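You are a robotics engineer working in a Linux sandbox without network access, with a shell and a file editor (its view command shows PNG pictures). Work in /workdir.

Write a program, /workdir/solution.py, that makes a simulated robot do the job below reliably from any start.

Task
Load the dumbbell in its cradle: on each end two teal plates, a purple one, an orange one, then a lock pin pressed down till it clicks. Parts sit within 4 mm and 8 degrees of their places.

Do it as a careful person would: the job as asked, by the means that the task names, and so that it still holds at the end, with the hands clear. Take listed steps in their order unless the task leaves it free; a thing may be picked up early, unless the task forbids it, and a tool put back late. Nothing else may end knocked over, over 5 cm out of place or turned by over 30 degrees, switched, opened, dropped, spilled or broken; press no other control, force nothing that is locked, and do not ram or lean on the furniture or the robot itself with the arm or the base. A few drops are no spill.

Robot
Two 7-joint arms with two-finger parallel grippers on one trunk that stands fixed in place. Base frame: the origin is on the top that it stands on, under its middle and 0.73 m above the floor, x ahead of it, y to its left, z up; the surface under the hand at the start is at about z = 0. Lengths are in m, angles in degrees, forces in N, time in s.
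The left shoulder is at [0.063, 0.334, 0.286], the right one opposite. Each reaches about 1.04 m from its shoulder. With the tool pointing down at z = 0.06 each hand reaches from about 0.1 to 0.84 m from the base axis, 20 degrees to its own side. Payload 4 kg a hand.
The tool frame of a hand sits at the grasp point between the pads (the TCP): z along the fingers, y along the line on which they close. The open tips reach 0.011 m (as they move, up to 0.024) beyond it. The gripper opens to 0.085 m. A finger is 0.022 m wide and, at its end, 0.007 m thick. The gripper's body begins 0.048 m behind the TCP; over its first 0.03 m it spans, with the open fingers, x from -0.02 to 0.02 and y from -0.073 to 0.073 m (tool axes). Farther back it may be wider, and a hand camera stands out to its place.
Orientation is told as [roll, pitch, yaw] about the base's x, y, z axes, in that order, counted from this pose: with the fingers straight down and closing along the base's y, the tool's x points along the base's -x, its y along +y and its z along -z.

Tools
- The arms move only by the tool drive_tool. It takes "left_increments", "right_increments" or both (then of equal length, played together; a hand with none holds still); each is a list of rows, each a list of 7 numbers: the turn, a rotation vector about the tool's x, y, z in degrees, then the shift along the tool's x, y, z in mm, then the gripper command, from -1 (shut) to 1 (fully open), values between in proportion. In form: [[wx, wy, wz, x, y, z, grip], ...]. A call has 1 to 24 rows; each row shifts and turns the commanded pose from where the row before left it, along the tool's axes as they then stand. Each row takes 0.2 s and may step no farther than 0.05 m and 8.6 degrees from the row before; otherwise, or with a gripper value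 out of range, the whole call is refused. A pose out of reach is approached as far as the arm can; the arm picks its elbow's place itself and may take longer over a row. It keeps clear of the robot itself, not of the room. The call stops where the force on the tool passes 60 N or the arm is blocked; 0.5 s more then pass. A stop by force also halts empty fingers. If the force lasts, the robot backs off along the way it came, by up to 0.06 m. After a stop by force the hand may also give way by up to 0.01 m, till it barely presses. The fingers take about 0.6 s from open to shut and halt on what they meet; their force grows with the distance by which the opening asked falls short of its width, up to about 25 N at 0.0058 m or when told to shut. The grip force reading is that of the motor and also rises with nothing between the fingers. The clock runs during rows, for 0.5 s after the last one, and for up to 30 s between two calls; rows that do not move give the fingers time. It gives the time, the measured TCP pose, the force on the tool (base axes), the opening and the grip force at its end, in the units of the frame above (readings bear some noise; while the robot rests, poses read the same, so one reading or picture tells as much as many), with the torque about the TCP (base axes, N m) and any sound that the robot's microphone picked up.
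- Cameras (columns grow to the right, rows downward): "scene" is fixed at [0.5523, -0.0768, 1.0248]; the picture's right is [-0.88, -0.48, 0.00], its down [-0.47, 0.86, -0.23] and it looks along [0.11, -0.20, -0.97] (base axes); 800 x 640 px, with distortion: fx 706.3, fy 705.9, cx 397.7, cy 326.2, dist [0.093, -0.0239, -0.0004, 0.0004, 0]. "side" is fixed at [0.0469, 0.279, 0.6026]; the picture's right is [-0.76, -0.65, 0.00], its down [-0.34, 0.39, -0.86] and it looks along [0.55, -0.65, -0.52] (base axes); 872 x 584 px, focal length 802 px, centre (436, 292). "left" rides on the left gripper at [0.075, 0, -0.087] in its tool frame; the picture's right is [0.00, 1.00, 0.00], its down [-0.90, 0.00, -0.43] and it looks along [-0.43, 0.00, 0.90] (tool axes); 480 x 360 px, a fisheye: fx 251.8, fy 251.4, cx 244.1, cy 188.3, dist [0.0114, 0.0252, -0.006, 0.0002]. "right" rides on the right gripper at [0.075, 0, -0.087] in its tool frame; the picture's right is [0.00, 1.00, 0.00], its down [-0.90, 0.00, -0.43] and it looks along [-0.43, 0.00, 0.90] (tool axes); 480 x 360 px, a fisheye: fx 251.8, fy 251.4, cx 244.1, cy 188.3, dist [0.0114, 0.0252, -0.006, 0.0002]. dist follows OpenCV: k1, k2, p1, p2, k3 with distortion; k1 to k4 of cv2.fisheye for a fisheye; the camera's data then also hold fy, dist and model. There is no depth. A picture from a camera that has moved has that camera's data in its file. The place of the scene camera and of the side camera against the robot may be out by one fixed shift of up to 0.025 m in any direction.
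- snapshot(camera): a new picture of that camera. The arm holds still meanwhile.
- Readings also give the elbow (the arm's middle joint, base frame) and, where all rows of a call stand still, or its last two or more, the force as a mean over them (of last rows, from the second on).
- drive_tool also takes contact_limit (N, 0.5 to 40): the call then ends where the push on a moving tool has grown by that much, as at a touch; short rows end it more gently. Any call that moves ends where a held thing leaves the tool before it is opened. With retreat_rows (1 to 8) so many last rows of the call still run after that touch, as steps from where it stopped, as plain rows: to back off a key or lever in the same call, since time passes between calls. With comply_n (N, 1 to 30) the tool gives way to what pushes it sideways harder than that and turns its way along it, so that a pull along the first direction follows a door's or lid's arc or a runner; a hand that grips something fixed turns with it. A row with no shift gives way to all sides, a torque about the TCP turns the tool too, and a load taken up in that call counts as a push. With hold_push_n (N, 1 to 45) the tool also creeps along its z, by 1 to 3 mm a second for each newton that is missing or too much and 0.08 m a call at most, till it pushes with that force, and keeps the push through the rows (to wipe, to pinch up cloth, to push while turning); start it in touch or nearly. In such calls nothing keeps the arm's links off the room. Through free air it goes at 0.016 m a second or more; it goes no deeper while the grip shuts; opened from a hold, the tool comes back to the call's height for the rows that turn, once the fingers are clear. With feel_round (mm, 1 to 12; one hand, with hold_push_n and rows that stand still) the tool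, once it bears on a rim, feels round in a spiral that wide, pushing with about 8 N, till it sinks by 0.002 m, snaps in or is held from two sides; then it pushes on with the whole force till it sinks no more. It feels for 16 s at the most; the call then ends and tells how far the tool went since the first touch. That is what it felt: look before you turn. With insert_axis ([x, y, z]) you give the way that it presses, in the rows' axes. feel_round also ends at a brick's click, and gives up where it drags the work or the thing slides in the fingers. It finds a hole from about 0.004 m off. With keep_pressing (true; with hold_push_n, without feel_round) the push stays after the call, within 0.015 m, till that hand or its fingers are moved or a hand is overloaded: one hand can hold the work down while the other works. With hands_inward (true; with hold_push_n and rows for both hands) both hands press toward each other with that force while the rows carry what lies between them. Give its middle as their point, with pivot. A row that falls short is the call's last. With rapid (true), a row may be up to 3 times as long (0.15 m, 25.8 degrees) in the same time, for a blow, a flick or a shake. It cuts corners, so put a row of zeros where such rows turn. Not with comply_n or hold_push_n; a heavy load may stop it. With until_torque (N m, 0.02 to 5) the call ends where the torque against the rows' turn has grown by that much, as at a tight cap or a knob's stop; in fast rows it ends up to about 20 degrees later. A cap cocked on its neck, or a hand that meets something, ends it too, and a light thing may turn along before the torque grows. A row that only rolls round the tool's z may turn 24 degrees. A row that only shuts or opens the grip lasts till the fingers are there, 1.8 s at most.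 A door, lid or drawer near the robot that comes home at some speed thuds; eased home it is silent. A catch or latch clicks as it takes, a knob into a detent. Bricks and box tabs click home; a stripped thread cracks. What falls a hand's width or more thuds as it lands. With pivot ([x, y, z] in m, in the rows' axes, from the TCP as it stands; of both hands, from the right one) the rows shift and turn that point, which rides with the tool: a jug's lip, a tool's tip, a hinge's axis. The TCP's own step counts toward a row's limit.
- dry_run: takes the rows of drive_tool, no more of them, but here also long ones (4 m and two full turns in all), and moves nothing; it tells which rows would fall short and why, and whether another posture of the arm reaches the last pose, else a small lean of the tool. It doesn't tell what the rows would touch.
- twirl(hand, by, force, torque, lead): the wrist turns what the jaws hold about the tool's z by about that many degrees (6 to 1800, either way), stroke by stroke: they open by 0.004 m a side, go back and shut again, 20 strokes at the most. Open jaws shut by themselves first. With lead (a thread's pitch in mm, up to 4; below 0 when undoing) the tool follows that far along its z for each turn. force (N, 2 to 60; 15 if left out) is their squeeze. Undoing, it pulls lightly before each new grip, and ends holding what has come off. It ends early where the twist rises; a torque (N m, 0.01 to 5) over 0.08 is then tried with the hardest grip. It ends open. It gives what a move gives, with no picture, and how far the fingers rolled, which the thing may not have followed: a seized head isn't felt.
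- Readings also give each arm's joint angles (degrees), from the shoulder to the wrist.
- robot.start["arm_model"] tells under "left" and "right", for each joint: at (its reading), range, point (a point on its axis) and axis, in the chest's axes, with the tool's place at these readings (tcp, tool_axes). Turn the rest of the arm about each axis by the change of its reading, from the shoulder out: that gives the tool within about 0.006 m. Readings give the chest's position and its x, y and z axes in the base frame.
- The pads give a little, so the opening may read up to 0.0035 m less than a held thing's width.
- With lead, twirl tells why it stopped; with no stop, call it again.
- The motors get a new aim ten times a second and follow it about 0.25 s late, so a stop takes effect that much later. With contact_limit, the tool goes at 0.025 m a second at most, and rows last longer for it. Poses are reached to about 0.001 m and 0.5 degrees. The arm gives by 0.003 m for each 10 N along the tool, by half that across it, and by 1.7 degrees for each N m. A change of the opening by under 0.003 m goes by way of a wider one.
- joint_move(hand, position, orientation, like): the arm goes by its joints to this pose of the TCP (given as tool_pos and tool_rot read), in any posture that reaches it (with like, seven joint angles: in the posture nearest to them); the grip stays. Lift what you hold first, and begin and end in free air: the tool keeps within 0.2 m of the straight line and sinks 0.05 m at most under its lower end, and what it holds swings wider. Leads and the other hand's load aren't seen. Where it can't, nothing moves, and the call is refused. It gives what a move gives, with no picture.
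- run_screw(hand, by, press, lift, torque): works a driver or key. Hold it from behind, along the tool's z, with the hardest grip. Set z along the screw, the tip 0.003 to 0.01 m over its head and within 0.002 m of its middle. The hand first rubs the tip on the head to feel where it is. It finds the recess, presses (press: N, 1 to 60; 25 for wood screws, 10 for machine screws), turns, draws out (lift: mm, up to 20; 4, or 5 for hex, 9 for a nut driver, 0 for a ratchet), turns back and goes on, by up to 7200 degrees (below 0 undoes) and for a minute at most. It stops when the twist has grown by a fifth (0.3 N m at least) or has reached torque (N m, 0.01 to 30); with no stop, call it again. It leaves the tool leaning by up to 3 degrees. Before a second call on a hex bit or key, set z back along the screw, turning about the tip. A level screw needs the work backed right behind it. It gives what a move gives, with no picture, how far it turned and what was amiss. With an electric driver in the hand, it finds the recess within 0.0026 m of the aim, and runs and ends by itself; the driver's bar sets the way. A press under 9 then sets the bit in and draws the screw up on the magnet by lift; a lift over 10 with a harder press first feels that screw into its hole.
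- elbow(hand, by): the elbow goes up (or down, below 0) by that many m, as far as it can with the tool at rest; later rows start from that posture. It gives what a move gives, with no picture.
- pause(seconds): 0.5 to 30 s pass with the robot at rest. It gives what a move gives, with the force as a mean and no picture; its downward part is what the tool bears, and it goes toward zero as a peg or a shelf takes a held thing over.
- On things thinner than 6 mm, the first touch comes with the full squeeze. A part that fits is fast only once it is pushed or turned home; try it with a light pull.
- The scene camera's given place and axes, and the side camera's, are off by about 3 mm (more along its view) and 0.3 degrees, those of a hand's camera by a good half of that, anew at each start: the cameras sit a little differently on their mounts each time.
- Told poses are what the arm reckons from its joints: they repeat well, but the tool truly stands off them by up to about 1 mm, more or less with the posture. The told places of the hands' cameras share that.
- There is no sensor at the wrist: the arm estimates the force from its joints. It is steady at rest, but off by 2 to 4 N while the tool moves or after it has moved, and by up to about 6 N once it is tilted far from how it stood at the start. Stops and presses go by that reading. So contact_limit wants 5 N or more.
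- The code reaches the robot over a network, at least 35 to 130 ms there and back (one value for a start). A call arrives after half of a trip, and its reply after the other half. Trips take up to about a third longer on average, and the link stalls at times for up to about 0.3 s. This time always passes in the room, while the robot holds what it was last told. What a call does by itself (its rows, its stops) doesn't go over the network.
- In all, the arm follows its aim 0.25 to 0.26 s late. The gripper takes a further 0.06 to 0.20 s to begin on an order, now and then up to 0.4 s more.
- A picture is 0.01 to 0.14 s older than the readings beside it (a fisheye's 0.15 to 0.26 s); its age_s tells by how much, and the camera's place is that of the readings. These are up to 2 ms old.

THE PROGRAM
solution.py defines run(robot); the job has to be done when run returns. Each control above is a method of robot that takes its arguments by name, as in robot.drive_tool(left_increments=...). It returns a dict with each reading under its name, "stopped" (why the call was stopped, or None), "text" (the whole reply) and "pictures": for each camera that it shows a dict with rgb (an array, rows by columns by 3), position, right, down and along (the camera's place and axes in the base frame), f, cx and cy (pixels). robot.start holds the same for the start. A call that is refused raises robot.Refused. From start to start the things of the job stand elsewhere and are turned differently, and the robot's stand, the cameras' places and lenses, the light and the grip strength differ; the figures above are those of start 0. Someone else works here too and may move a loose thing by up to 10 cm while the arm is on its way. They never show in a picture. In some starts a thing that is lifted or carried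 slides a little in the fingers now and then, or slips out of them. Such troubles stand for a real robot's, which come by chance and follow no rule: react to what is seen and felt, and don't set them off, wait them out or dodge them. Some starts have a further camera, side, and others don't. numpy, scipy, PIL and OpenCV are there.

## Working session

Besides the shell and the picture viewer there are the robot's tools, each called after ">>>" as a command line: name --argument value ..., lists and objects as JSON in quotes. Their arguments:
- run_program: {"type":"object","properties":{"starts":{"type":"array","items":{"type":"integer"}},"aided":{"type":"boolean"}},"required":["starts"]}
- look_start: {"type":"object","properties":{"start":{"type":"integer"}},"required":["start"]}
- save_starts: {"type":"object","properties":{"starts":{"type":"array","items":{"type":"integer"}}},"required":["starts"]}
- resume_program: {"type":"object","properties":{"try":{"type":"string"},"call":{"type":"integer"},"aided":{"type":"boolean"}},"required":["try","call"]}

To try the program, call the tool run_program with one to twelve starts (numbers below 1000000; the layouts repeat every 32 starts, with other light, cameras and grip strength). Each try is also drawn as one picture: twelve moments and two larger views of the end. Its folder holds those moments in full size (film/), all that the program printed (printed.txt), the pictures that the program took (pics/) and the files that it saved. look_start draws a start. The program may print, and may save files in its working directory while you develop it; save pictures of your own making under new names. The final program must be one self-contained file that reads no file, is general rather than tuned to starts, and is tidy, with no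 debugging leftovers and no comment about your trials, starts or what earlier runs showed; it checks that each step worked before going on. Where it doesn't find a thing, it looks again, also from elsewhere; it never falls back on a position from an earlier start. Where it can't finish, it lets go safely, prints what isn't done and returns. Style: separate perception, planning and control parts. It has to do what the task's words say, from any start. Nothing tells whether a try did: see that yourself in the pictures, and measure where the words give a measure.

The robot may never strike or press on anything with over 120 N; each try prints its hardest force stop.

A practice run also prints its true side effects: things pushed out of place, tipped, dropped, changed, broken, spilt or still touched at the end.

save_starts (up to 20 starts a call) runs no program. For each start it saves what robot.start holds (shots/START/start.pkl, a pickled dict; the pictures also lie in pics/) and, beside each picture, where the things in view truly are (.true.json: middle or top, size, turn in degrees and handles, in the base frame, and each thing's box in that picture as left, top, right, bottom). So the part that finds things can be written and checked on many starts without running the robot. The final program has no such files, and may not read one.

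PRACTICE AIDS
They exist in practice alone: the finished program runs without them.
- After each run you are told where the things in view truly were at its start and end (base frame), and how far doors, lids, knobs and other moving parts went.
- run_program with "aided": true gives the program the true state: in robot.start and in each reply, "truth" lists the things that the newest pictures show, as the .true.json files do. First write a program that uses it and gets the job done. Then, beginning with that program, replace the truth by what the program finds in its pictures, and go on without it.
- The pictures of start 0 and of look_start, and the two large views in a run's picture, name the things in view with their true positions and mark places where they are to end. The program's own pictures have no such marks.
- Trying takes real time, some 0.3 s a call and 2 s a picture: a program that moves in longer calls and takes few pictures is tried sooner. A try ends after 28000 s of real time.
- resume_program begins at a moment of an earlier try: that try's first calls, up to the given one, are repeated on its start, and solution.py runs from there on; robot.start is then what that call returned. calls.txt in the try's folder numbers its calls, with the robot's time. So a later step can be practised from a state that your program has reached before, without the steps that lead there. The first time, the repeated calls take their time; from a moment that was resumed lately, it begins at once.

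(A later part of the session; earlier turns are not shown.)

```bash
cd /workdir && cat src/45_scene.py src/47_dumbbell.py src/50_reach.py
```

```text
# ======================================================================================
# Perception, part 3: what is where on the bench
# ======================================================================================

# The things of the job in the order in which they are looked for: how many there are, and
# the least rating and the least agreement with the outline at which one counts as found.
KIT = {"cradle": (1, 0.6, 0.3), "rack": (2, 0.75, 0.3), "teal": (4, 0.4, 0.5), "purple": (2, 0.35, 0.5),
       "orange": (2, 0.3, 0.45), "bar": (1, 0.6, 0.33), "rest": (1, 0.4, 0.58), "pin": (2, 0.45, 0.5)}
LEAST_OUTLINE = 12


def darkness(views, others, centres, normals, step):
    """Summed over the views: how much darker each centre is than the surface a step to either side."""
    total = np.zeros(len(centres))
    for view in views:
        facing = np.clip(((unit(view.eye - centres) * normals).sum(1) - 0.3) / 0.4, 0, 1)
        seen = view.sees(centres, [*others, *view.blockers])
        left, middle, right = (View.sample(view.map("light"), view.project(centres + side * step))
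                               for side in (-1, 0, 1))
        total += seen * facing * (np.clip(np.minimum(left, right) - middle, -0.05, 0.6) - 0.04)
    return total


def roll_ratings(bar, views, others):
    """Rolls of the bar about its axis, and how well its pin holes and lettering speak for each."""
    rolls = np.arange(-180, 180, 3.0)
    frames = np.array([turned(bar.frame, bar.axis, roll) for roll in rolls])
    ups, sideways = frames[:, :3, 2], frames[:, :3, 1]
    holes = letters = 0
    for end in (-1, 1):
        holes += darkness(views, others, bar.position + end * PIN_HOLE * bar.axis + SLEEVE_RADIUS * ups,
                          ups, 6 * MM * bar.axis)
        for along in np.linspace(36.5, 45.5, 7) * MM:
            centres = bar.position + end * along * bar.axis + 14 * MM * ups
            letters += darkness(views, others, centres, ups, 5 * MM * sideways) / 7
    holes = ndimage.gaussian_filter1d(holes + np.roll(holes, len(rolls) // 2), 2, mode="wrap")
    return rolls, holes, ndimage.gaussian_filter1d(letters, 2, mode="wrap")


def read_roll(bar, views, others):
    """Rolls the bar's frame to what its marks show. Returns whether they showed it clearly."""
    rolls, holes, letters = roll_ratings(bar, views, others)
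    best = holes.argmax()
    opposite = (best + len(rolls) // 2) % len(rolls)
    bottom, top = sorted((best, opposite), key=lambda index: letters[index])
    bar.frame = turned(bar.frame, bar.axis, rolls[top])
    return holes[best] > 0.8 and (letters[top] > 0.3 or letters[bottom] < -0.45)


def read_direction(rack, views):
    """Turns the rack's frame round if the hole in its block shows at the other end."""
    ends = apply(rack.frame, RACK_HOLE * [[1, 1, 1], [-1, 1, 1]])
    dark = darkness(views, [], ends, np.array([Z, Z]), 7 * MM * rack.frame[:3, 1])
    if dark[1] > dark[0] + 0.8:
        rack.frame = turned(rack.frame, Z, 180)


def pocket(rack, slot, colour):
    """The frame of a plate that stands in this slot of the rack."""
    return rack.frame @ pose([slot * MM, 0, RACK_FLOOR + PLATE_RADIUS[colour]])


def is_upright(pin):
    return angle_between(pin.axis, -Z) < 30


def mated(first, second):
    """Whether one of the two passes through the other, or lies in its notches."""
    pair = {"plate" if thing.kind in PLATE_RADIUS else thing.kind: thing for thing in (first, second)}
    if pair.keys() == {"rack", "pin"}:
        return (angle_between(pair["pin"].axis, -Z) < 20
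                and np.hypot(*(apply(pair["rack"].frame, RACK_HOLE) - pair["pin"].position)[:2]) < 7 * MM)
    return "bar" in pair and len(pair) == 2 and "rack" not in pair


def usual_leeway(thing, shift, angle):
    """The freedom of a thing whose height is known already."""
    if thing.kind in ("cradle", "rack", "rest"):
        return leeway([shift, shift, 0], [0, 0, angle])
    if thing.kind == "bar":
        return leeway([shift, shift, 0.3], [0, 0.3, angle], axes_along(thing.axis))
    return leeway([shift, shift, 0.3], [1, 1, angle])


def displace(things, frame):
    """Moves the things as one, so that the first comes into the frame."""
    motion = frame @ inverse(things[0].frame)
    for thing in things:
        thing.frame = motion @ thing.frame


class Scene:
    """The things found so far."""

    def __init__(self):
        self.things = []

    def of(self, *kinds):
        return [thing for thing in self.things if thing.kind in kinds]

    def one(self, kind):
        return self.of(kind)[0]

    def without(self, *things):
        return [thing for thing in self.things if thing not in things]

    def missing(self):
        return [kind for kind, (count, _, _) in KIT.items() if len(self.of(kind)) < count]

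    def confirm(self, thing, views, allowed=None, guesses=None, load=()):
        """Refits the thing, from its own frame or the best of some guesses; its load moves along.

        True if the views show it about there, False if they don't, None if it is out of their sight.
        """
        allowed = usual_leeway(thing, 3, 4) if allowed is None else allowed
        others, found = self.without(thing), []
        for frame in guesses or [thing.frame]:
            trial = thing.at(frame)
            fit([trial], views, [allowed], others)
            share, length = agreement(trial, views, others)
            if length >= LEAST_OUTLINE and share >= KIT[thing.kind][2]:
                found.append(((share - 0.25) * length, trial.frame))
        if not found:
            return None if agreement(thing, views, others)[1] < LEAST_OUTLINE else False
        displace([thing, *load], max(found, key=lambda entry: entry[0])[1])
        return True

    def confirm_held(self, thing, tool, views):
        """Refits a thing that is in the fingers, where it may have slid down or swung."""
        axes = axes_from(tool[:3, 1], Z)
        swing = 0 if thing.kind in PLATE_RADIUS else 5
        guesses = [shifted(thing.frame, -slide * MM * axes[:, 1]) for slide in (0, 8, 16)]
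        return self.confirm(thing, views, leeway([1.5, 6, 0.5], [0.5, 0.5, swing], axes), guesses)

    def examine_bar(self, views):
        """Refits the bar in all its freedoms. Returns whether the views show its roll clearly."""
        bar = self.one("bar")
        self.confirm(bar, views, leeway(4, [0, 3, 3], bar.frame[:3, :3]))
        return read_roll(bar, views, self.without(bar))

    def _overlaps(self, thing, depth=3.5 * MM):
        """Whether the thing would stand in the bench or in another thing."""
        points = thing.skin
        for other in self.without(thing):
            distances = other.distances(points, MM)
            deep = (distances < -depth).any()
            wide = thing.kind != "pin" and (distances < -MM).sum() > len(points) / 12
            if (deep or wide) and not mated(thing, other):
                return True
            if other.kind == thing.kind and np.linalg.norm(other.position - thing.position) < 8 * MM:
                return True
        return points[:, 2].min() < -depth

    def _likely_places(self, kind):
        """Frames in which a thing of this kind would be at home."""
        racks, ends = self.of("rack"), list(itertools.product(self.of("bar"), ENDS))
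        if kind == "pin":
            mouths = [apply(rack.frame, RACK_HOLE) for rack in racks]
            mouths += [apply(bar.frame, pin_mouth(end)) + rise * MM * Z for bar, end in ends for rise in (0, 5)]
            return [pose(mouth + PIN_HEAD / 2 * Z, axes_along(-Z)) for mouth in mouths]
        if kind in PLATE_RADIUS:
            return ([pocket(rack, slot, kind) for rack in racks for slot in RACK_SLOTS]
                    + [bar.frame @ pose([end * along, 0, -PLATE_SAG]) for bar, end in ends
                       for along in np.arange(plate_place(0), BAR_END, 6 * MM)])
        if kind == "bar":
            return [shifted(cradle.frame, SEAT_HEIGHT * Z) for cradle in self.of("cradle")]
        return []

    def _fitted(self, kind, frame, views, at_home):
        """The thing fitted from this frame on, and how well it agrees with the views."""
        thing = make(kind, frame)
        if at_home or POSTURES[kind][2] is STANDING:
            allowed = usual_leeway(thing, 4, 4)
        else:
            allowed = leeway(5, [0, 4, 4], frame[:3, :3]) if kind == "bar" else leeway(5, 12)
        fit([thing], views, [allowed], self.things)
        if kind == "rack":
            read_direction(thing, views)
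        if kind == "cradle" and thing.axis[0] < 0:
            thing.frame = turned(thing.frame, Z, 180)
        share, length = agreement(thing, views, self.things)
        possible = length >= LEAST_OUTLINE and not self._overlaps(thing)
        return thing, share * possible, (share - 0.5) * length if possible else -np.inf

    def _pin_variants(self, frame, search):
        """The same head with its shaft pointing in the likeliest directions."""
        frames = np.array([pose(frame[:3, 3], axes) for axes in attitudes((0, 30, -90, 90), 360, 15)])
        chosen = []
        for variant in frames[np.argsort(-search.rate("pin", frames))]:
            if (len(chosen) < 6 and all(angle_between(variant[:3, 0], other[:3, 0]) > 35 for other in chosen)
                    and not self._overlaps(make("pin", variant), 7 * MM)):
                chosen.append(variant)
        return chosen or [frame]

    def _find(self, kind, views, search):
        count, least_rating, least_share = KIT[kind]
        for at_home in (True, False):
            wanted = count - len(self.of(kind))
            if not wanted:
                return
            if at_home:
                offers = [(frame, search.rate(kind, frame[None])[0]) for frame in self._likely_places(kind)]
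            else:
                offers = [(frame, rating) for frame, rating in search.candidates(kind, 12)
                          if kind == "pin" or not self._overlaps(make(kind, frame), 7 * MM)][:wanted + 3]
            found = []
            for frame, rating in offers:
                if rating >= least_rating:
                    frames = self._pin_variants(frame, search) if kind == "pin" and not at_home else [frame]
                    thing, share, _ = max((self._fitted(kind, variant, views, at_home) for variant in frames),
                                          key=lambda result: result[2])
                    found.append((share + rating / 2, share, thing))
            for _, share, thing in sorted(found, key=lambda entry: -entry[0]):
                if len(self.of(kind)) < count and share >= least_share and not self._overlaps(thing):
                    self.things.append(thing)
                    search.add(thing)

    def calibrate(self, views):
        """Corrects the camera's place by the things whose heights are known."""
        known = self.of("cradle", "rack") + [plate for plate in self.of(*PLATE_RADIUS) if self.rack_of(plate)]
        fit(known, views, [usual_leeway(thing, 3, 2) for thing in known], self.things, (5, 3, 2), leeway(2, 0.2))

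    def rack_of(self, thing):
        """The rack in whose pocket or block the thing stands, if any."""
        for rack in self.of("rack"):
            homes = ([apply(rack.frame, RACK_HOLE) + PIN_HEAD / 2 * Z] if thing.kind == "pin" else
                     [pocket(rack, slot, thing.kind)[:3, 3] for slot in RACK_SLOTS])
            if np.linalg.norm(homes - thing.position, axis=1).min() < 8 * MM:
                return rack
        return None

    def riders(self, rack):
        """The plates and pins that the rack carries."""
        return [thing for thing in self.of("pin", *PLATE_RADIUS)
                if (np.abs(apply(inverse(rack.frame), thing.position)) < rack.shape.high)[:2].all()]

    def update(self, views, low, high):
        """Drops the things that the views contradict, and looks for the missing ones in an area."""
        first = not self.things
        gone, fixed = [], self.of("cradle")
        if self.of("bar") and (dumbbell := Dumbbell(self)).seated:
            fixed += [dumbbell.bar, *dumbbell.parts()]
            gone += dumbbell.refit(views, dumbbell.outer_parts())
        gone += [thing for thing in self.without(*fixed) if self.confirm(thing, views) is False]
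        self.things = self.without(*gone)
        if not self.missing():
            return
        search = Search(views, low, high)
        for thing in self.things:
            search.add(thing)
        for kind in KIT:
            self._find(kind, views, search)
            if first and self.things and kind in ("cradle", "teal", "orange"):
                self.calibrate(views)
class Dumbbell:
    """How far the dumbbell is put together, read from the scene."""

    def __init__(self, scene):
        self.scene, self.cradle, self.bar = scene, scene.one("cradle"), scene.one("bar")
        self.offset = apply(inverse(self.cradle.frame), self.bar.position) - SEAT_HEIGHT * Z
        self.roll = angle_between(self.bar.frame[:3, 2], Z)
        self.in_cradle = (np.abs(self.offset) < 12 * MM).all() and abs(self.bar.axis @ self.cradle.axis) > 0.99
        self.seated = self.in_cradle and self.roll < 8 and (np.abs(self.offset) < 3.5 * MM).all()

    def _local(self, thing):
        return apply(inverse(self.bar.frame), thing.position)

    def plates(self, end):
        """The plates on this end, from the collar outwards."""
        places = {plate: self._local(plate) * [end, 1, 1] for plate in self.scene.of(*PLATE_RADIUS)}
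        return sorted((plate for plate, (x, y, z) in places.items() if 0 < x < BAR_END and np.hypot(y, z) < 8 * MM),
                      key=lambda plate: places[plate][0])

    def in_order(self, end):
        colours = tuple(plate.kind for plate in self.plates(end))
        return colours == LOADING_ORDER[:len(colours)]

    def looseness(self, end):
        """How far the outermost plate stands off its place."""
        plates = self.plates(end)
        return end * self._local(plates[-1])[0] - plate_place(len(plates) - 1) if plates else 0.0

    def is_tight(self, end):
        return self.looseness(end) < 2 * MM

    def _pin_offset(self, pin, end):
        return self._local(pin) - pin_mouth(end) - PIN_HEAD / 2 * Z

    def pin(self, end):
        """The pin that stands in this end's hole, if any."""
        return next((pin for pin in self.scene.of("pin") if is_upright(pin)
                     and (np.abs(self._pin_offset(pin, end)) < [5 * MM, 5 * MM, PIN_SHAFT]).all()), None)

    def pin_rise(self, end):
        return self._pin_offset(self.pin(end), end)[2]

    def is_locked(self, end):
        return self.pin(end) is not None and self.pin_rise(end) < 2 * MM

    def parts(self):
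        return [part for end in ENDS for part in (*self.plates(end), self.pin(end)) if part]

    def square_up(self):
        """Gives a seated bar the pose that the notches leave it, and centres the notches on it."""
        if self.seated:
            self.cradle.frame = self.cradle.frame @ pose([0, self.offset[1], 0])
            displace([self.bar, *self.parts()], self._seat())

    def _seat(self):
        seat = self.cradle.frame @ pose([self.offset[0], 0, SEAT_HEIGHT])
        return seat if seat[:3, 0] @ self.bar.axis > 0 else turned(seat, Z, 180)

    def outer_parts(self):
        """The parts that show well: the pins, and the last plate on each end."""
        return [part for end in ENDS for part in (*self.plates(end)[-1:], self.pin(end)) if part]

    def refit(self, views, parts):
        """Refits the seated bar and some parts on it. Returns those that the views contradict."""
        axes = self.bar.frame[:3, :3]
        verdicts = [self.scene.confirm(self.bar, views, leeway([1.5, 0.4, 0], 0, axes), [self._seat()], self.parts())]
        for part in parts:
            along, _, height = self._local(part)
            if part.kind == "pin":
                guess = pose([np.sign(along) * PIN_HOLE, 0, height], axes_along(-Z))
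                allowed = leeway([0.2, 0.2, 1], [1, 1, 0], axes)
            else:
                guess, allowed = pose([along, 0, -PLATE_SAG]), leeway([2, 0.1, 0], [0, 0.5, 0.5], axes)
            verdicts.append(self.scene.confirm(part, views, allowed, [self.bar.frame @ guess]))
        return [thing for thing, verdict in zip([self.bar, *parts], verdicts) if verdict is False]
# ======================================================================================
# Planning, part 1: what the arm can reach
# ======================================================================================

DOWN = np.diag([-1.0, 1.0, -1.0])
FULL_OPENING = 0.085
CAMERA_PLACE = np.array([0.075, 0.0, -0.087])
CAMERA_SIGHT = unit([-0.43, 0.0, 0.90])


def downward(yaw, lean=(0, 0, 0)):
    """Tool axes: fingers down at this yaw, then leant by a rotation vector (degrees)."""
    return Rotation.from_rotvec(lean, degrees=True).as_matrix() @ turn(Z, yaw) @ DOWN


def lean_of(tool):
    return angle_between(-Z, tool[..., :3, 2])


def viewpoint(target, axes, distance):
    """The tool pose from which the hand's camera has the target in the middle of its picture."""
    return pose(target - axes @ (CAMERA_PLACE + distance * CAMERA_SIGHT), axes)


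class Reach:
    """The arm as a shoulder, an elbow that is up and a wrist."""

    def __init__(self, start, hand):
        model = start["arm_model"][hand]
        chest = pose(start["chest position"], np.array(start["chest axes"]).T)
        joints = apply(chest, model["point"])
        self.shoulder = np.r_[joints[0, :2], joints[1, 2]]
        self.upper = np.linalg.norm(joints[3] - joints[1])
        self.fore = np.linalg.norm(joints[5] - joints[3])
        self.hand = np.linalg.norm(apply(chest, model["tcp"]) - joints[5])
        self.limits = np.abs(model["range"]).max(1)
        self.longest = self.upper + self.fore - 9 * MM

    def span(self, tool):
        """From the shoulder to the wrist."""
        return tool[..., :3, 3] - self.hand * tool[..., :3, 2] - self.shoulder

    def effort(self, tools):
        """How awkward each pose is: about 0 with the fingers down at middle range, infinite out of reach."""
        span = self.span(tools)
        length, outward = np.linalg.norm(span, axis=-1, keepdims=True), unit(span)
        cosine = np.clip((self.upper ** 2 + length ** 2 - self.fore ** 2) / (2 * self.upper * length), -1, 1)
        upper = self.upper * (cosine * outward + np.sqrt(1 - cosine ** 2) * unit(Z - outward[..., 2:] * outward))
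        fore, fingers, length = span - upper, tools[..., :3, 2], length[..., 0]
        roll = np.maximum(*(angle_between(np.cross(a, b), tools[..., :3, 1]) for a, b in ((fingers, fore), (span, Z))))
        allowed = ((length < self.longest) & (angle_between(upper, fore) < self.limits[3] - 8)
                   & (angle_between(fore, fingers) < self.limits[5] - 4) & (roll < self.limits[6] - 30))
        effort = ((lean_of(tools) / 25) ** 2 + (np.maximum(length - self.longest + 0.04, 0) / 0.02) ** 2
                  + np.maximum(0.35 - length, 0) / 0.03 + (roll / 130) ** 8 - 0.2 * tools[..., 1, 0])
        return np.where(allowed, effort, np.inf)

    def allows(self, tools):
        return np.isfinite(self.effort(np.asarray(tools))).all()

    def within(self, tool):
        """The pose, leant as little as it takes to bring it into reach."""
        span = self.span(tool)
        way = np.sign(np.linalg.norm(span) - 0.7 * self.longest)
        leant = (turned(tool, np.cross(span, Z), way * lean) for lean in range(40))
        return next(filter(self.allows, leant), tool)

    def backed(self, tool, distance):
        """The pose drawn back along the fingers."""
        return self.within(shifted(tool, -distance * tool[:3, 2]))

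    def _lean_and_yaw(self, tool):
        """The inverse of `downward`, with the yaw counted within the last joint's range."""
        lean = unit(np.cross(-Z, tool[:3, 2])) * lean_of(tool)
        level = Rotation.from_rotvec(-lean, degrees=True).as_matrix() @ tool[:3, :3] @ DOWN
        middle = bearing(self.span(tool)) + 180
        return lean, middle + wrapped(bearing(level[:, 0]) - middle)

    def path(self, waypoints, step, swing=8.0):
        """Poses along straight lines, close enough to be rows; the wrist never rolls past its end."""
        poses = []
        for start, end in zip(waypoints, waypoints[1:]):
            (lean0, yaw0), (lean1, yaw1) = self._lean_and_yaw(start), self._lean_and_yaw(end)
            if abs(wrapped(yaw1 - yaw0)) < 20:
                yaw1 = yaw0 + wrapped(yaw1 - yaw0)
            shift = end[:3, 3] - start[:3, 3]
            angle = abs(yaw1 - yaw0) + np.linalg.norm(lean1 - lean0)
            count = int(np.ceil(max(np.linalg.norm(shift) / step, angle / swing, 1e-9)))
            poses += [pose(start[:3, 3] + share * shift,
                           downward(yaw0 + share * (yaw1 - yaw0), lean0 + share * (lean1 - lean0)))
                      for share in np.arange(1, count + 1) / count]
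        return poses
```

```bash
cd /workdir && cat src/52_grasps.py src/54_planner.py src/56_agenda.py
```

```text
# ======================================================================================
# Planning, part 2: how things are gripped and where they go
# ======================================================================================

# stance: the tool in the thing's frame as it lies; hold: the same once the pads have closed.
Grasp = namedtuple("Grasp", "stance hold width opening cost")

FINGER_HALF_WIDTH = 11 * MM
RELEASE_PLAY = 7 * MM


def pinches(thing, centre, closing, approach, width, seats, cost=0.0, settled=None):
    """Grasps whose pads close along one direction while the fingers point along another.

    A seat is: how far (mm) the pads' middle stands beside the centre, how far their tips reach
    past it, and a cost. `settled` is the frame into which the closing pads tip the thing.
    """
    settled = thing.frame if settled is None else settled
    for (side, depth, seat_cost), flip in itertools.product(seats, (1, -1)):
        axes = axes_from(approach, flip * closing)
        tool = pose(centre + axes @ [flip * side * MM, 0, depth * MM - finger_reach(width)], axes)
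        stance, hold = inverse(thing.frame) @ tool, inverse(settled) @ tool
        swing = 2 * np.linalg.norm(stance[:3, 3] - hold[:3, 3])
        for play, play_cost in ((15 * MM, 0), (9 * MM, 1)):
            yield Grasp(stance, hold, width, min(width + play + swing, FULL_OPENING), cost + seat_cost + play_cost)


def plate_grasps(plate):
    """By the faces, clear of the bore. A plate can be tipped a little in its pocket to reach it."""
    foot = plate.position - PLATE_RADIUS[plate.kind] * Z
    for tip in (0, -5, 5):
        settled = turned(plate.frame, np.cross(Z, plate.axis), tip, foot)
        axis = settled[:3, 0]
        for spin in range(-50, 51, 10):
            yield from pinches(plate, settled[:3, 3], axis, turn(axis, spin) @ -axes_along(axis)[:, 2],
                               PLATE_THICKNESS[plate.kind], [(0, -14.5, 0)], abs(tip) / 2, settled)


def bar_grasps(bar):
    """By the handle, from any side of it, or else by one of the square blocks."""
    seats = [(side, depth, cost + abs(side) / 9) for side in (0, -9, 9, -18, 18)
             for depth, cost in ((16, 0), (11, 0.5), (7.5, 1.5), (5, 3))]
    for spin in range(-65, 66, 5):
        _, across, up = (turn(bar.axis, spin) @ axes_along(bar.axis)).T
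        yield from pinches(bar, bar.position, across, -up, 2 * HANDLE_RADIUS, seats)
    for end, quarter in itertools.product(ENDS, range(4)):
        _, across, up = (turn(bar.axis, 90 * quarter) @ bar.frame[:3, :3]).T
        if up[2] > 0.8:
            yield from pinches(bar, bar.position + end * 35 * MM * bar.axis, across, -up, BAR_BLOCK, [(0, 9, 6)])


def pin_grasps(pin):
    """An upright pin by its head; a lying one lengthwise, or by its head with the corners of the pads."""
    if is_upright(pin):
        seats = [(side, depth, cost) for side in (-4.5, 4.5) for depth, cost in ((11, 0), (5.5, 0.5))]
        for yaw, lean in itertools.product(range(0, 180, 15), (0, -15, 15)):
            closing = turn(pin.axis, yaw) @ pin.frame[:3, 1]
            yield from pinches(pin, pin.position, closing, turn(closing, lean) @ pin.axis, 2 * PIN_RADIUS, seats)
        return
    down = -axes_along(pin.axis)[:, 2]
    for middle, width, depth, cost in ((PIN_SHAFT / 2, PIN_HEAD + PIN_SHAFT, 6, 2), (0, PIN_HEAD, -4, 5)):
        yield from pinches(pin, pin.position + middle * pin.axis, pin.axis, down, width,
                           [(side, depth, cost + abs(side) / 5) for side in (0, -5, 5, -8, 8)])
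    for roll, lean in itertools.product((0, -15, 15, -30, 30), (-15, 0, 15, 30, 40, 50)):
        _, closing, up = (turn(pin.axis, roll) @ axes_along(pin.axis)).T
        sine, cosine = np.sin(np.radians(lean)), np.cos(np.radians(lean))
        corner = np.sign(lean) * FINGER_HALF_WIDTH / MM
        seats = [(corner - dip * sine + along * cosine, dip * cosine + along * sine, (6 - dip) + abs(along) / 3)
                 for dip in (6, 3.5) for along in (0, -4, 4)]
        yield from pinches(pin, pin.position, closing, sine * pin.axis - cosine * up, 2 * PIN_RADIUS,
                           [(-side, depth, cost) for side, depth, cost in seats], abs(roll) / 15)


def rack_grasps(rack):
    """By the block at its end."""
    for lean in (0, -15, 15, -30, 30):
        yield from pinches(rack, apply(rack.frame, RACK_HOLE) - 12 * MM * Z, rack.frame[:3, 1],
                           turn(rack.frame[:3, 1], lean) @ -Z, RACK_BLOCK, [(0, 9, 0), (0, 3, 1)])


def grasps_for(thing):
    return {"bar": bar_grasps, "pin": pin_grasps, "rack": rack_grasps}.get(thing.kind, plate_grasps)(thing)


class Berth:
    """Where a thing goes: the seats that will do, and the way in, in the frame of a host.

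    lead: how far before its seat the thing is lined up; slack: how far short of its seat it may be
    let go; force: the push at which the way in counts as blocked.
    """

    def __init__(self, host, seats, inward, lead, slack, force):
        self.host, self.seats, self.inward = host, np.array(seats), np.asarray(inward, float)
        self.lead, self.slack, self.force = lead, slack, force

    def frame(self, seat, short=0.0):
        return self.host.frame @ shifted(seat, -short * self.inward)

    def resting(self, seat, short):
        """Where a thing comes to rest that is let go short of its seat."""
        if self.host.kind != "bar":
            return self.frame(seat)
        return shifted(self.frame(seat, short), -PLATE_SAG * abs(self.inward[0]) * Z)


def spun(position, directions, step):
    """Frames at a position with x along each direction, at all spins about it."""
    return [pose(position, turn(direction, spin) @ axes_along(direction))
            for direction in directions for spin in range(0, 360, step)]


def cradle_berth(cradle, rolls=(0,)):
    """The cradle's notches. A bar that is rolled sits higher in them."""
    rise = 6 * MM if any(rolls) else 0
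    seats = [pose((SEAT_HEIGHT + rise) * Z, turn(Z, yaw) @ turn(X, roll)) for yaw in (0, 180) for roll in rolls]
    return Berth(cradle, seats, -Z, 28 * MM, 3 * MM + rise, 8)


def sleeve_berth(bar, end, index):
    middle, thickness = plate_place(index), PLATE_THICKNESS[LOADING_ORDER[index]]
    room = BAR_END - middle
    return Berth(bar, spun(end * middle * X, (X, -X), 10), -end * X,
                 room + thickness / 2 + 9 * MM, room - thickness / 2 - 3 * MM, 15)


def hole_berth(host, mouth, slack):
    return Berth(host, spun(mouth + PIN_HEAD / 2 * Z, [-Z], 15), -Z, PIN_SHAFT + 8 * MM, slack, 8)


def bench_berth(seats):
    return Berth(BENCH, seats, -Z, 25 * MM, 4 * MM, 8)
# ======================================================================================
# Planning, part 3: motions that keep clear of everything
# ======================================================================================

Placement = namedtuple("Placement", "berth seat short")
Transfer = namedtuple("Transfer", "thing grasp placement")
Haul = namedtuple("Haul", "rack grasp goal")
# A push from start to end, which should take the thing to its home.
Stroke = namedtuple("Stroke", "thing home opening start end force")

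HOVER, RETREAT, LIFT, HEADROOM = 70 * MM, 60 * MM, 30 * MM, 12 * MM
TRAVEL_MARGIN = 16 * MM
STEEPEST_LEAN = 66
STRADDLE_OPENING = 28 * MM
SHOVE_OVERRUN, SHOVE_FORCE = 2 * MM, 18
PRESS_OVERRUN, PRESS_FORCE = 12 * MM, 35

# The room behind the cradle in which the leaflet leans, in the cradle's frame.
BACKDROP = Shape([prism((-420, 420), [(-42, 0), (-217, 270), (-400, 270), (-400, 0)])])


@functools.lru_cache(maxsize=None)
def hand_skin(gap_mm):
    return np.vstack([gripper_shape(gap_mm).skin, WRIST.skin])


class Planner:
    """Plans among a set of things. Close work keeps the margin; chance varies the choices."""

    def __init__(self, reach, things, margin, chance=lambda: 0.0):
        self.reach, self.things, self.margin, self.chance = reach, list(things), margin, chance
        backdrops = [Thing("backdrop", BACKDROP, thing.frame) for thing in things if thing.kind == "cradle"]
        self.obstacles = {obstacle: obstacle.bounds for obstacle in (BENCH, *backdrops, *things)}

    def supposing(self, gone=(), added=()):
        things = [thing for thing in self.things if thing not in gone]
        return Planner(self.reach, [*things, *added], self.margin, self.chance)

    def _touched(self, points, margin, ignored=()):
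        """The obstacles that come nearer to the points than the margin."""
        coordinates = np.ascontiguousarray(points.T)
        for obstacle, (low, high) in self.obstacles.items():
            if obstacle not in ignored:
                near = np.ones(len(points), bool)
                for values, least, most in zip(coordinates, low - margin, high + margin):
                    near &= (values > least) & (values < most)
                if near.any() and obstacle.clearance(points[near], margin + MM) < margin:
                    yield obstacle

    def _sweeps(self, skin, frames, margin, ignored=()):
        """Whether the points keep the margin in all the frames."""
        return not any(any(self._touched(apply(frame, skin), margin, ignored)) for frame in frames)

    def _passes(self, opening, *waypoints, ignored=()):
        """Whether the hand can go straight from pose to pose in close work."""
        tools = [waypoints[0], *self.reach.path(waypoints, 10 * MM)]
        return self.reach.allows(waypoints) and self._sweeps(hand_skin(round(opening / MM)), tools, self.margin, ignored)

    def route(self, start, end, opening, load=None):
        """Waypoints up, across and down, as low as is safe. The load is a thing in the tool frame."""
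        skin = hand_skin(round(opening / MM))
        skin = skin if load is None else np.vstack([skin, load.skin])
        beside = [list(self._touched(apply(tool, skin), MM)) for tool in (start, end)]
        for height in np.arange(max(start[2, 3], end[2, 3]), 0.42, 15 * MM):
            ends = [self.reach.within(shifted(tool, (height - tool[2, 3]) * Z)) for tool in (start, end)]
            across = [ends[0], *map(self.reach.within, self.reach.path(ends, 40 * MM))]
            margin = np.clip(np.linalg.norm(ends[1][:3, 3] - ends[0][:3, 3]) / 2, MM, TRAVEL_MARGIN)
            if self.reach.allows(across[1:]) and self._sweeps(skin, [*ends, *self.reach.path(across, 20 * MM)], margin):
                legs = [self.reach.path(leg, 10 * MM) for leg in ((start, ends[0]), (end, ends[1]))]
                if all(self._sweeps(skin, leg, MM, near) for leg, near in zip(legs, beside)):
                    return [*across, end]
        return None

    def can_grip(self, thing, grasp):
        tool = thing.frame @ grasp.stance
        return (self._passes(grasp.width, tool, ignored=[thing]) and self._passes(grasp.opening, tool)
                and self._passes(grasp.opening, tool, self.reach.backed(tool, HOVER)))

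    def lifted(self, tool):
        return self.reach.within(shifted(tool, LIFT * Z))

    def _is_vacant(self, thing, berth, seat):
        """Whether the thing itself can slide into the seat."""
        frames = [berth.frame(seat, short) for short in np.arange(3 * MM, berth.lead + 5 * MM, 5 * MM)]
        others = [obstacle for obstacle in self.obstacles if obstacle.kind in ("backdrop", berth.host.kind)]
        return self._sweeps(thing.shape.skin, frames, 0, [thing, *others])

    def placement(self, thing, grasp, berth, seat):
        """How far the hand can take the thing into the seat and still let go; None if not far enough."""
        def tool(short):
            return berth.frame(seat, short) @ grasp.hold

        opening = grasp.width + RELEASE_PLAY
        if not self._passes(grasp.width, tool(berth.slack), tool(berth.lead), ignored=[thing]):
            return None
        for short in np.arange(0, berth.slack + MM / 2, MM):
            if self._passes(opening, tool(short), ignored=[thing]):
                clear = self._passes(opening, tool(short), self.reach.backed(tool(short), RETREAT), ignored=[thing])
                return Placement(berth, seat, short) if clear else None
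        return None

    def transfer(self, thing, berth):
        """The easiest way to take the thing to the berth, or None."""
        if not self._is_vacant(thing, berth, berth.seats[0]):
            return None
        grasps = list(grasps_for(thing))
        stances, holds = (np.array(frames) for frames in zip(*(grasp[:2] for grasp in grasps)))
        places = berth.host.frame @ berth.seats @ holds[:, None]
        lined_up = pose(-berth.lead * berth.host.frame[:3, :3] @ berth.inward) @ places
        costs = self.reach.effort(thing.frame @ stances) + [grasp.cost + self.chance() for grasp in grasps]
        costs = costs[:, None] + np.maximum(self.reach.effort(places), self.reach.effort(lined_up))
        costs[lean_of(places) > STEEPEST_LEAN] = np.inf
        gripped = set()
        while np.isfinite(costs.min()):
            chosen, seat = np.unravel_index(costs.argmin(), costs.shape)
            grasp = grasps[chosen]
            if chosen not in gripped and not self.can_grip(thing, grasp):
                costs[chosen] = np.inf
                continue
            gripped.add(chosen)
            placement = self.placement(thing, grasp, berth, berth.seats[seat])
            if placement and self.carry(thing, grasp, self.lifted(thing.frame @ grasp.stance), placement):
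                return Transfer(thing, grasp, placement)
            costs[(np.abs(places - places[chosen, seat]) < [0.03, 0.03, 0.03, 3 * MM]).all((2, 3))] = np.inf
        return None

    def carry(self, thing, grasp, start, placement):
        """The route of a held thing to a little above where it is lined up."""
        berth = placement.berth
        end = self.reach.within(shifted(berth.frame(placement.seat, berth.lead) @ grasp.hold, HEADROOM * Z))
        return self.supposing([thing]).route(start, end, grasp.width, thing.at(inverse(grasp.hold)))

    def haul(self, rack, riders, goal):
        """Slides a rack, with what stands in it, straight to the goal."""
        shift = goal[:3, 3] - rack.position
        frames = [pose(share * shift) for share in np.linspace(0, 1, 13)[1:]]
        points = np.vstack([thing.skin for thing in (rack, *riders)])
        if not self._sweeps(points, frames, self.margin, [BENCH, rack, *riders]):
            return None
        for grasp in sorted(grasps_for(rack), key=lambda g: g.cost + self.reach.effort(rack.frame @ g.stance)):
            start, end = rack.frame @ grasp.stance, goal @ grasp.stance
            if (self.can_grip(rack, grasp)
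                    and self._passes(grasp.opening, start, end, self.reach.backed(end, RETREAT),
                                     ignored=[rack, *riders])):
                return Haul(rack, grasp, goal)
        return None

    def _clearest(self, pairs, opening, ignored):
        """The easiest of some straight strokes that the hand can make."""
        for start, end in sorted(pairs, key=lambda pair: self.reach.effort(pair[0]) + self.chance()):
            if self._passes(opening, self.reach.backed(start, HOVER), start, end, ignored=ignored):
                return start, end
        return None

    def shove(self, dumbbell, end):
        """Pushes the plates of one end home with the sides of the fingers, astride the sleeve.

        A bar that stands out to this end is pushed on till it is in the middle of the cradle.
        """
        bar, plates = dumbbell.bar, dumbbell.plates(end)
        home, loose = plate_place(len(plates) - 1), dumbbell.looseness(end)
        behind = PLATE_THICKNESS[plates[-1].kind] / 2 + FINGER_HALF_WIDTH
        pairs = []
        for spin, flip in itertools.product(range(-40, 41, 10), (1, -1)):
            axes = turn(X, spin) @ axes_from(-Z, flip * Y)
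            pairs.append([bar.frame @ pose(axes @ [0, 0, 7 * MM - finger_reach(STRADDLE_OPENING)]
                                           + end * (middle + behind) * X, axes)
                          for middle in (home + max(loose, 0) + 9 * MM, home)])
        stroke = self._clearest(pairs, STRADDLE_OPENING, plates)
        overrun = SHOVE_OVERRUN + np.clip(end * dumbbell.offset[0], 0, 3 * MM)
        return stroke and Stroke(plates[-1], shifted(plates[-1].frame, -end * loose * bar.axis), STRADDLE_OPENING,
                                 stroke[0], shifted(stroke[1], -end * overrun * bar.axis), SHOVE_FORCE)

    def press(self, dumbbell, end):
        """Presses a pin down with the tips of the shut fingers, clear of the plates."""
        bar, pin, rise = dumbbell.bar, dumbbell.pin(end), dumbbell.pin_rise(end)
        top = pin_mouth(end) + PIN_HEAD * Z + end * 4.5 * MM * X
        pairs = []
        for spin, flip in itertools.product((0, -8, 8, -16, 16), (1, -1)):
            axes = turn(X, spin) @ axes_from(-Z, flip * Y)
            pairs.append([bar.frame @ pose(top + above * Z - finger_reach(0) * axes[:, 2], axes)
                          for above in (max(rise, 5 * MM) + 8 * MM, 0)])
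        stroke = self._clearest(pairs, 0.0, [pin])
        return stroke and Stroke(pin, shifted(pin.frame, -rise * Z), 0.0,
                                 stroke[0], shifted(stroke[1], -PRESS_OVERRUN * Z), PRESS_FORCE)

    def vantage(self, target, yaw, slant, distance):
        """A clear pose from which the camera looks at the target, slanted towards its own side."""
        for less, farther in itertools.product((0, 8, 16, 24), (0, 0.04, 0.08)):
            axes = downward(yaw)
            axes = turn(axes[:, 1], angle_between(Z, CAMERA_SIGHT) - slant + less) @ axes
            for lean in range(0, 45, 5):
                outward = turn(np.cross(target - self.reach.shoulder, Z), lean)
                tool = viewpoint(target, outward @ axes, distance + farther)
                if self.reach.allows(tool):
                    if self._sweeps(hand_skin(round(FULL_OPENING / MM)), [tool], TRAVEL_MARGIN):
                        return tool
                    break
        return None
# ======================================================================================
# Planning, part 4: what to do next
# ======================================================================================

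MARGINS = (2.5 * MM, 1.2 * MM, 0.0)


class Agenda:
    """Chooses the next step from the state of the scene."""

    def __init__(self, reach, scene):
        self.reach, self.scene = reach, scene
        self.rack_homes = []
        self.steps_taken = self.setbacks = 0
        self._random = np.random.default_rng(0)

    def planner(self, margin=MARGINS[0]):
        return Planner(self.reach, self.scene.things, margin, lambda: min(self.setbacks, 3) * self._random.random())

    def next_step(self):
        """The first step that can be done, with as wide a margin as possible; None if there is none."""
        self.steps_taken += 1
        steps = (step for margin in MARGINS for step in self._options(self.planner(margin)))
        return next(filter(None, steps), None)

    def note_haul(self, rack):
        """Remembers where a rack stood before it was first hauled."""
        if all(rack is not self._rack_from(home) for home in self.rack_homes):
            self.rack_homes.append(rack.frame)

    def undone(self):
        """What is still to do, in words."""
        if self.scene.missing():
            return [f"not found: {kind}" for kind in self.scene.missing()]
        dumbbell = Dumbbell(self.scene)
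        left = [] if dumbbell.seated else ["the bar is not seated in the cradle"]
        for end, name in ENDS.items():
            left += [f"a {colour} plate is not on the {name} end"
                     for colour in LOADING_ORDER[len(dumbbell.plates(end)):]]
            if not dumbbell.in_order(end) or not dumbbell.is_tight(end):
                left.append(f"the plates on the {name} end are not in their places")
            if not dumbbell.is_locked(end):
                left.append(f"the {name} end is not locked")
        return left + ["a rack is not back in its place" for _ in self._strayed_racks()]

    def _options(self, planner):
        dumbbell = Dumbbell(self.scene)
        if not all(map(dumbbell.in_order, ENDS)):
            return
        for end in ENDS:
            if not dumbbell.is_tight(end):
                yield planner.shove(dumbbell, end)
                return
        loose_pins = [pin for pin in self.scene.of("pin") if pin not in map(dumbbell.pin, ENDS)]
        fewest = min(len(dumbbell.plates(end)) for end in ENDS)
        if fewest < len(LOADING_ORDER):
            for pin in loose_pins:
                if (np.abs(apply(inverse(dumbbell.cradle.frame), pin.position)[:2]) < (0.165, 0.075)).all():
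                    yield from self._parking(planner, pin)
            if dumbbell.seated:
                yield from self._clearing_for(self._loading, planner, loose_pins)
            else:
                yield from self._clearing_for(self._seating, planner, loose_pins)
            return
        for end in ENDS:
            if dumbbell.pin(end) and not dumbbell.is_locked(end):
                yield planner.press(dumbbell, end)
                return
        for end, pin in itertools.product(ENDS, loose_pins):
            if not dumbbell.pin(end) and is_upright(pin):
                yield planner.transfer(pin, hole_berth(dumbbell.bar, pin_mouth(end), 9 * MM))
        for pin in loose_pins:
            yield from self._parking(planner, pin)
        for rack, home in self._strayed_racks():
            yield planner.haul(rack, self.scene.riders(rack), home)

    def _clearing_for(self, options, planner, pins):
        """The options; failing those, the parking of a pin that stands in their way."""
        yield from options(planner)
        for gone in (*([pin] for pin in pins), pins):
            if any(options(planner.supposing(gone))):
                for pin in gone:
                    yield from self._parking(planner, pin)

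    def _seating(self, planner):
        """The bar into the cradle: a quarter turn at a time if it is rolled, by way of a freer place if hemmed in."""
        dumbbell = Dumbbell(self.scene)
        bar, berths = dumbbell.bar, [cradle_berth(dumbbell.cradle)]
        if dumbbell.roll > (100 if dumbbell.in_cradle else 30):
            berths.append(cradle_berth(dumbbell.cradle, (-90, 90)))
        for berth in berths:
            yield planner.transfer(bar, berth)
        for along, up in itertools.product(np.array([30, -30, 50, -50]) * MM, np.array([0, 4, 8]) * MM):
            moved = bar.at(shifted(bar.frame, along * bar.axis + up * Z))
            aside = planner.transfer(bar, bench_berth([moved.frame]))
            if aside and any(planner.supposing([bar], [moved]).transfer(moved, berth) for berth in berths):
                yield aside

    def _loading(self, planner):
        """The next plate onto the lighter end; if it is out of reach, its rack is drawn nearer."""
        dumbbell = Dumbbell(self.scene)
        end = min(ENDS, key=lambda end: len(dumbbell.plates(end)))
        index = len(dumbbell.plates(end))
        berth = sleeve_berth(dumbbell.bar, end, index)
        loaded = [plate for either in ENDS for plate in dumbbell.plates(either)]
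        plates = sorted((plate for plate in self.scene.of(LOADING_ORDER[index]) if plate not in loaded),
                        key=lambda plate: np.linalg.norm(plate.position - dumbbell.bar.position))
        for plate in plates:
            yield planner.transfer(plate, berth)
        for plate in plates:
            if self.scene.rack_of(plate):
                yield from self._fetching(planner, self.scene.rack_of(plate), plate, berth)

    def _fetching(self, planner, rack, plate, berth):
        """Hauls of a rack, shortest first, after which the plate is well within reach."""
        riders = self.scene.riders(rack)
        nearer = rack.axis * np.sign(rack.axis @ (self.reach.shoulder - rack.position))
        for spare, distance, skew in itertools.product((12 * MM, 3 * MM), np.arange(20, 131, 10) * MM, (0, -20, 20)):
            way = turn(Z, skew) @ nearer
            short = planner.supposing([rack, *riders], [thing.at(shifted(thing.frame, (distance - spare) * way))
                                                        for thing in (rack, *riders) if thing is not plate])
            moved = plate.at(shifted(plate.frame, (distance - spare) * way))
            if short.supposing(added=[moved]).transfer(moved, berth):
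                yield planner.haul(rack, riders, shifted(rack.frame, distance * way))

    def _parking(self, planner, pin):
        """The pin into the block of a rack; if it lies badly for that, to a free spot first."""
        if self.scene.rack_of(pin) or not any(planner.can_grip(pin, grasp) for grasp in grasps_for(pin)):
            return
        racks = [rack for rack in self.scene.of("rack")
                 if all(thing.kind != "pin" for thing in self.scene.riders(rack))]
        berths = [hole_berth(rack, RACK_HOLE, 15 * MM)
                  for rack in sorted(racks, key=lambda rack: np.linalg.norm(rack.position - self.reach.shoulder))]
        for berth in berths:
            yield planner.transfer(pin, berth)
        if not is_upright(pin):
            spot = self.free_spot(pin)
            ways = [heading(degrees) for degrees in range(0, 360, 45)]
            for way in sorted(ways, key=lambda way: angle_between(way, pin.axis)):
                laid = pin.at(pose(spot, axes_along(way)))
                if any(planner.supposing([pin], [laid]).transfer(laid, berth) for berth in berths):
                    yield planner.transfer(pin, bench_berth(spun(spot, [way], 15)))

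    def free_spot(self, pin):
        """The place for a pin's head on the bench, before the cradle's ends, that has most room round it."""
        spots = apply(self.scene.one("cradle").frame,
                      lattice((*range(-260, -179, 20), 180, 200), range(0, 121, 20), [PIN_RADIUS / MM]))
        room = [min(thing.clearance(spot[None], 70 * MM) for thing in self.scene.things) for spot in spots]
        return spots[np.argmax(room - 0.02 * np.linalg.norm(spots - pin.position, axis=1))]

    def _rack_from(self, home):
        return min(self.scene.of("rack"), key=lambda rack: np.linalg.norm(rack.position - home[:3, 3]))

    def _strayed_racks(self):
        """The racks that were hauled away, each with the frame that it came from."""
        for home in self.rack_homes:
            rack = self._rack_from(home)
            if np.linalg.norm(rack.position - home[:3, 3]) > 12 * MM:
                yield rack, pose(home[:3, 3], rack.frame[:3, :3])
```

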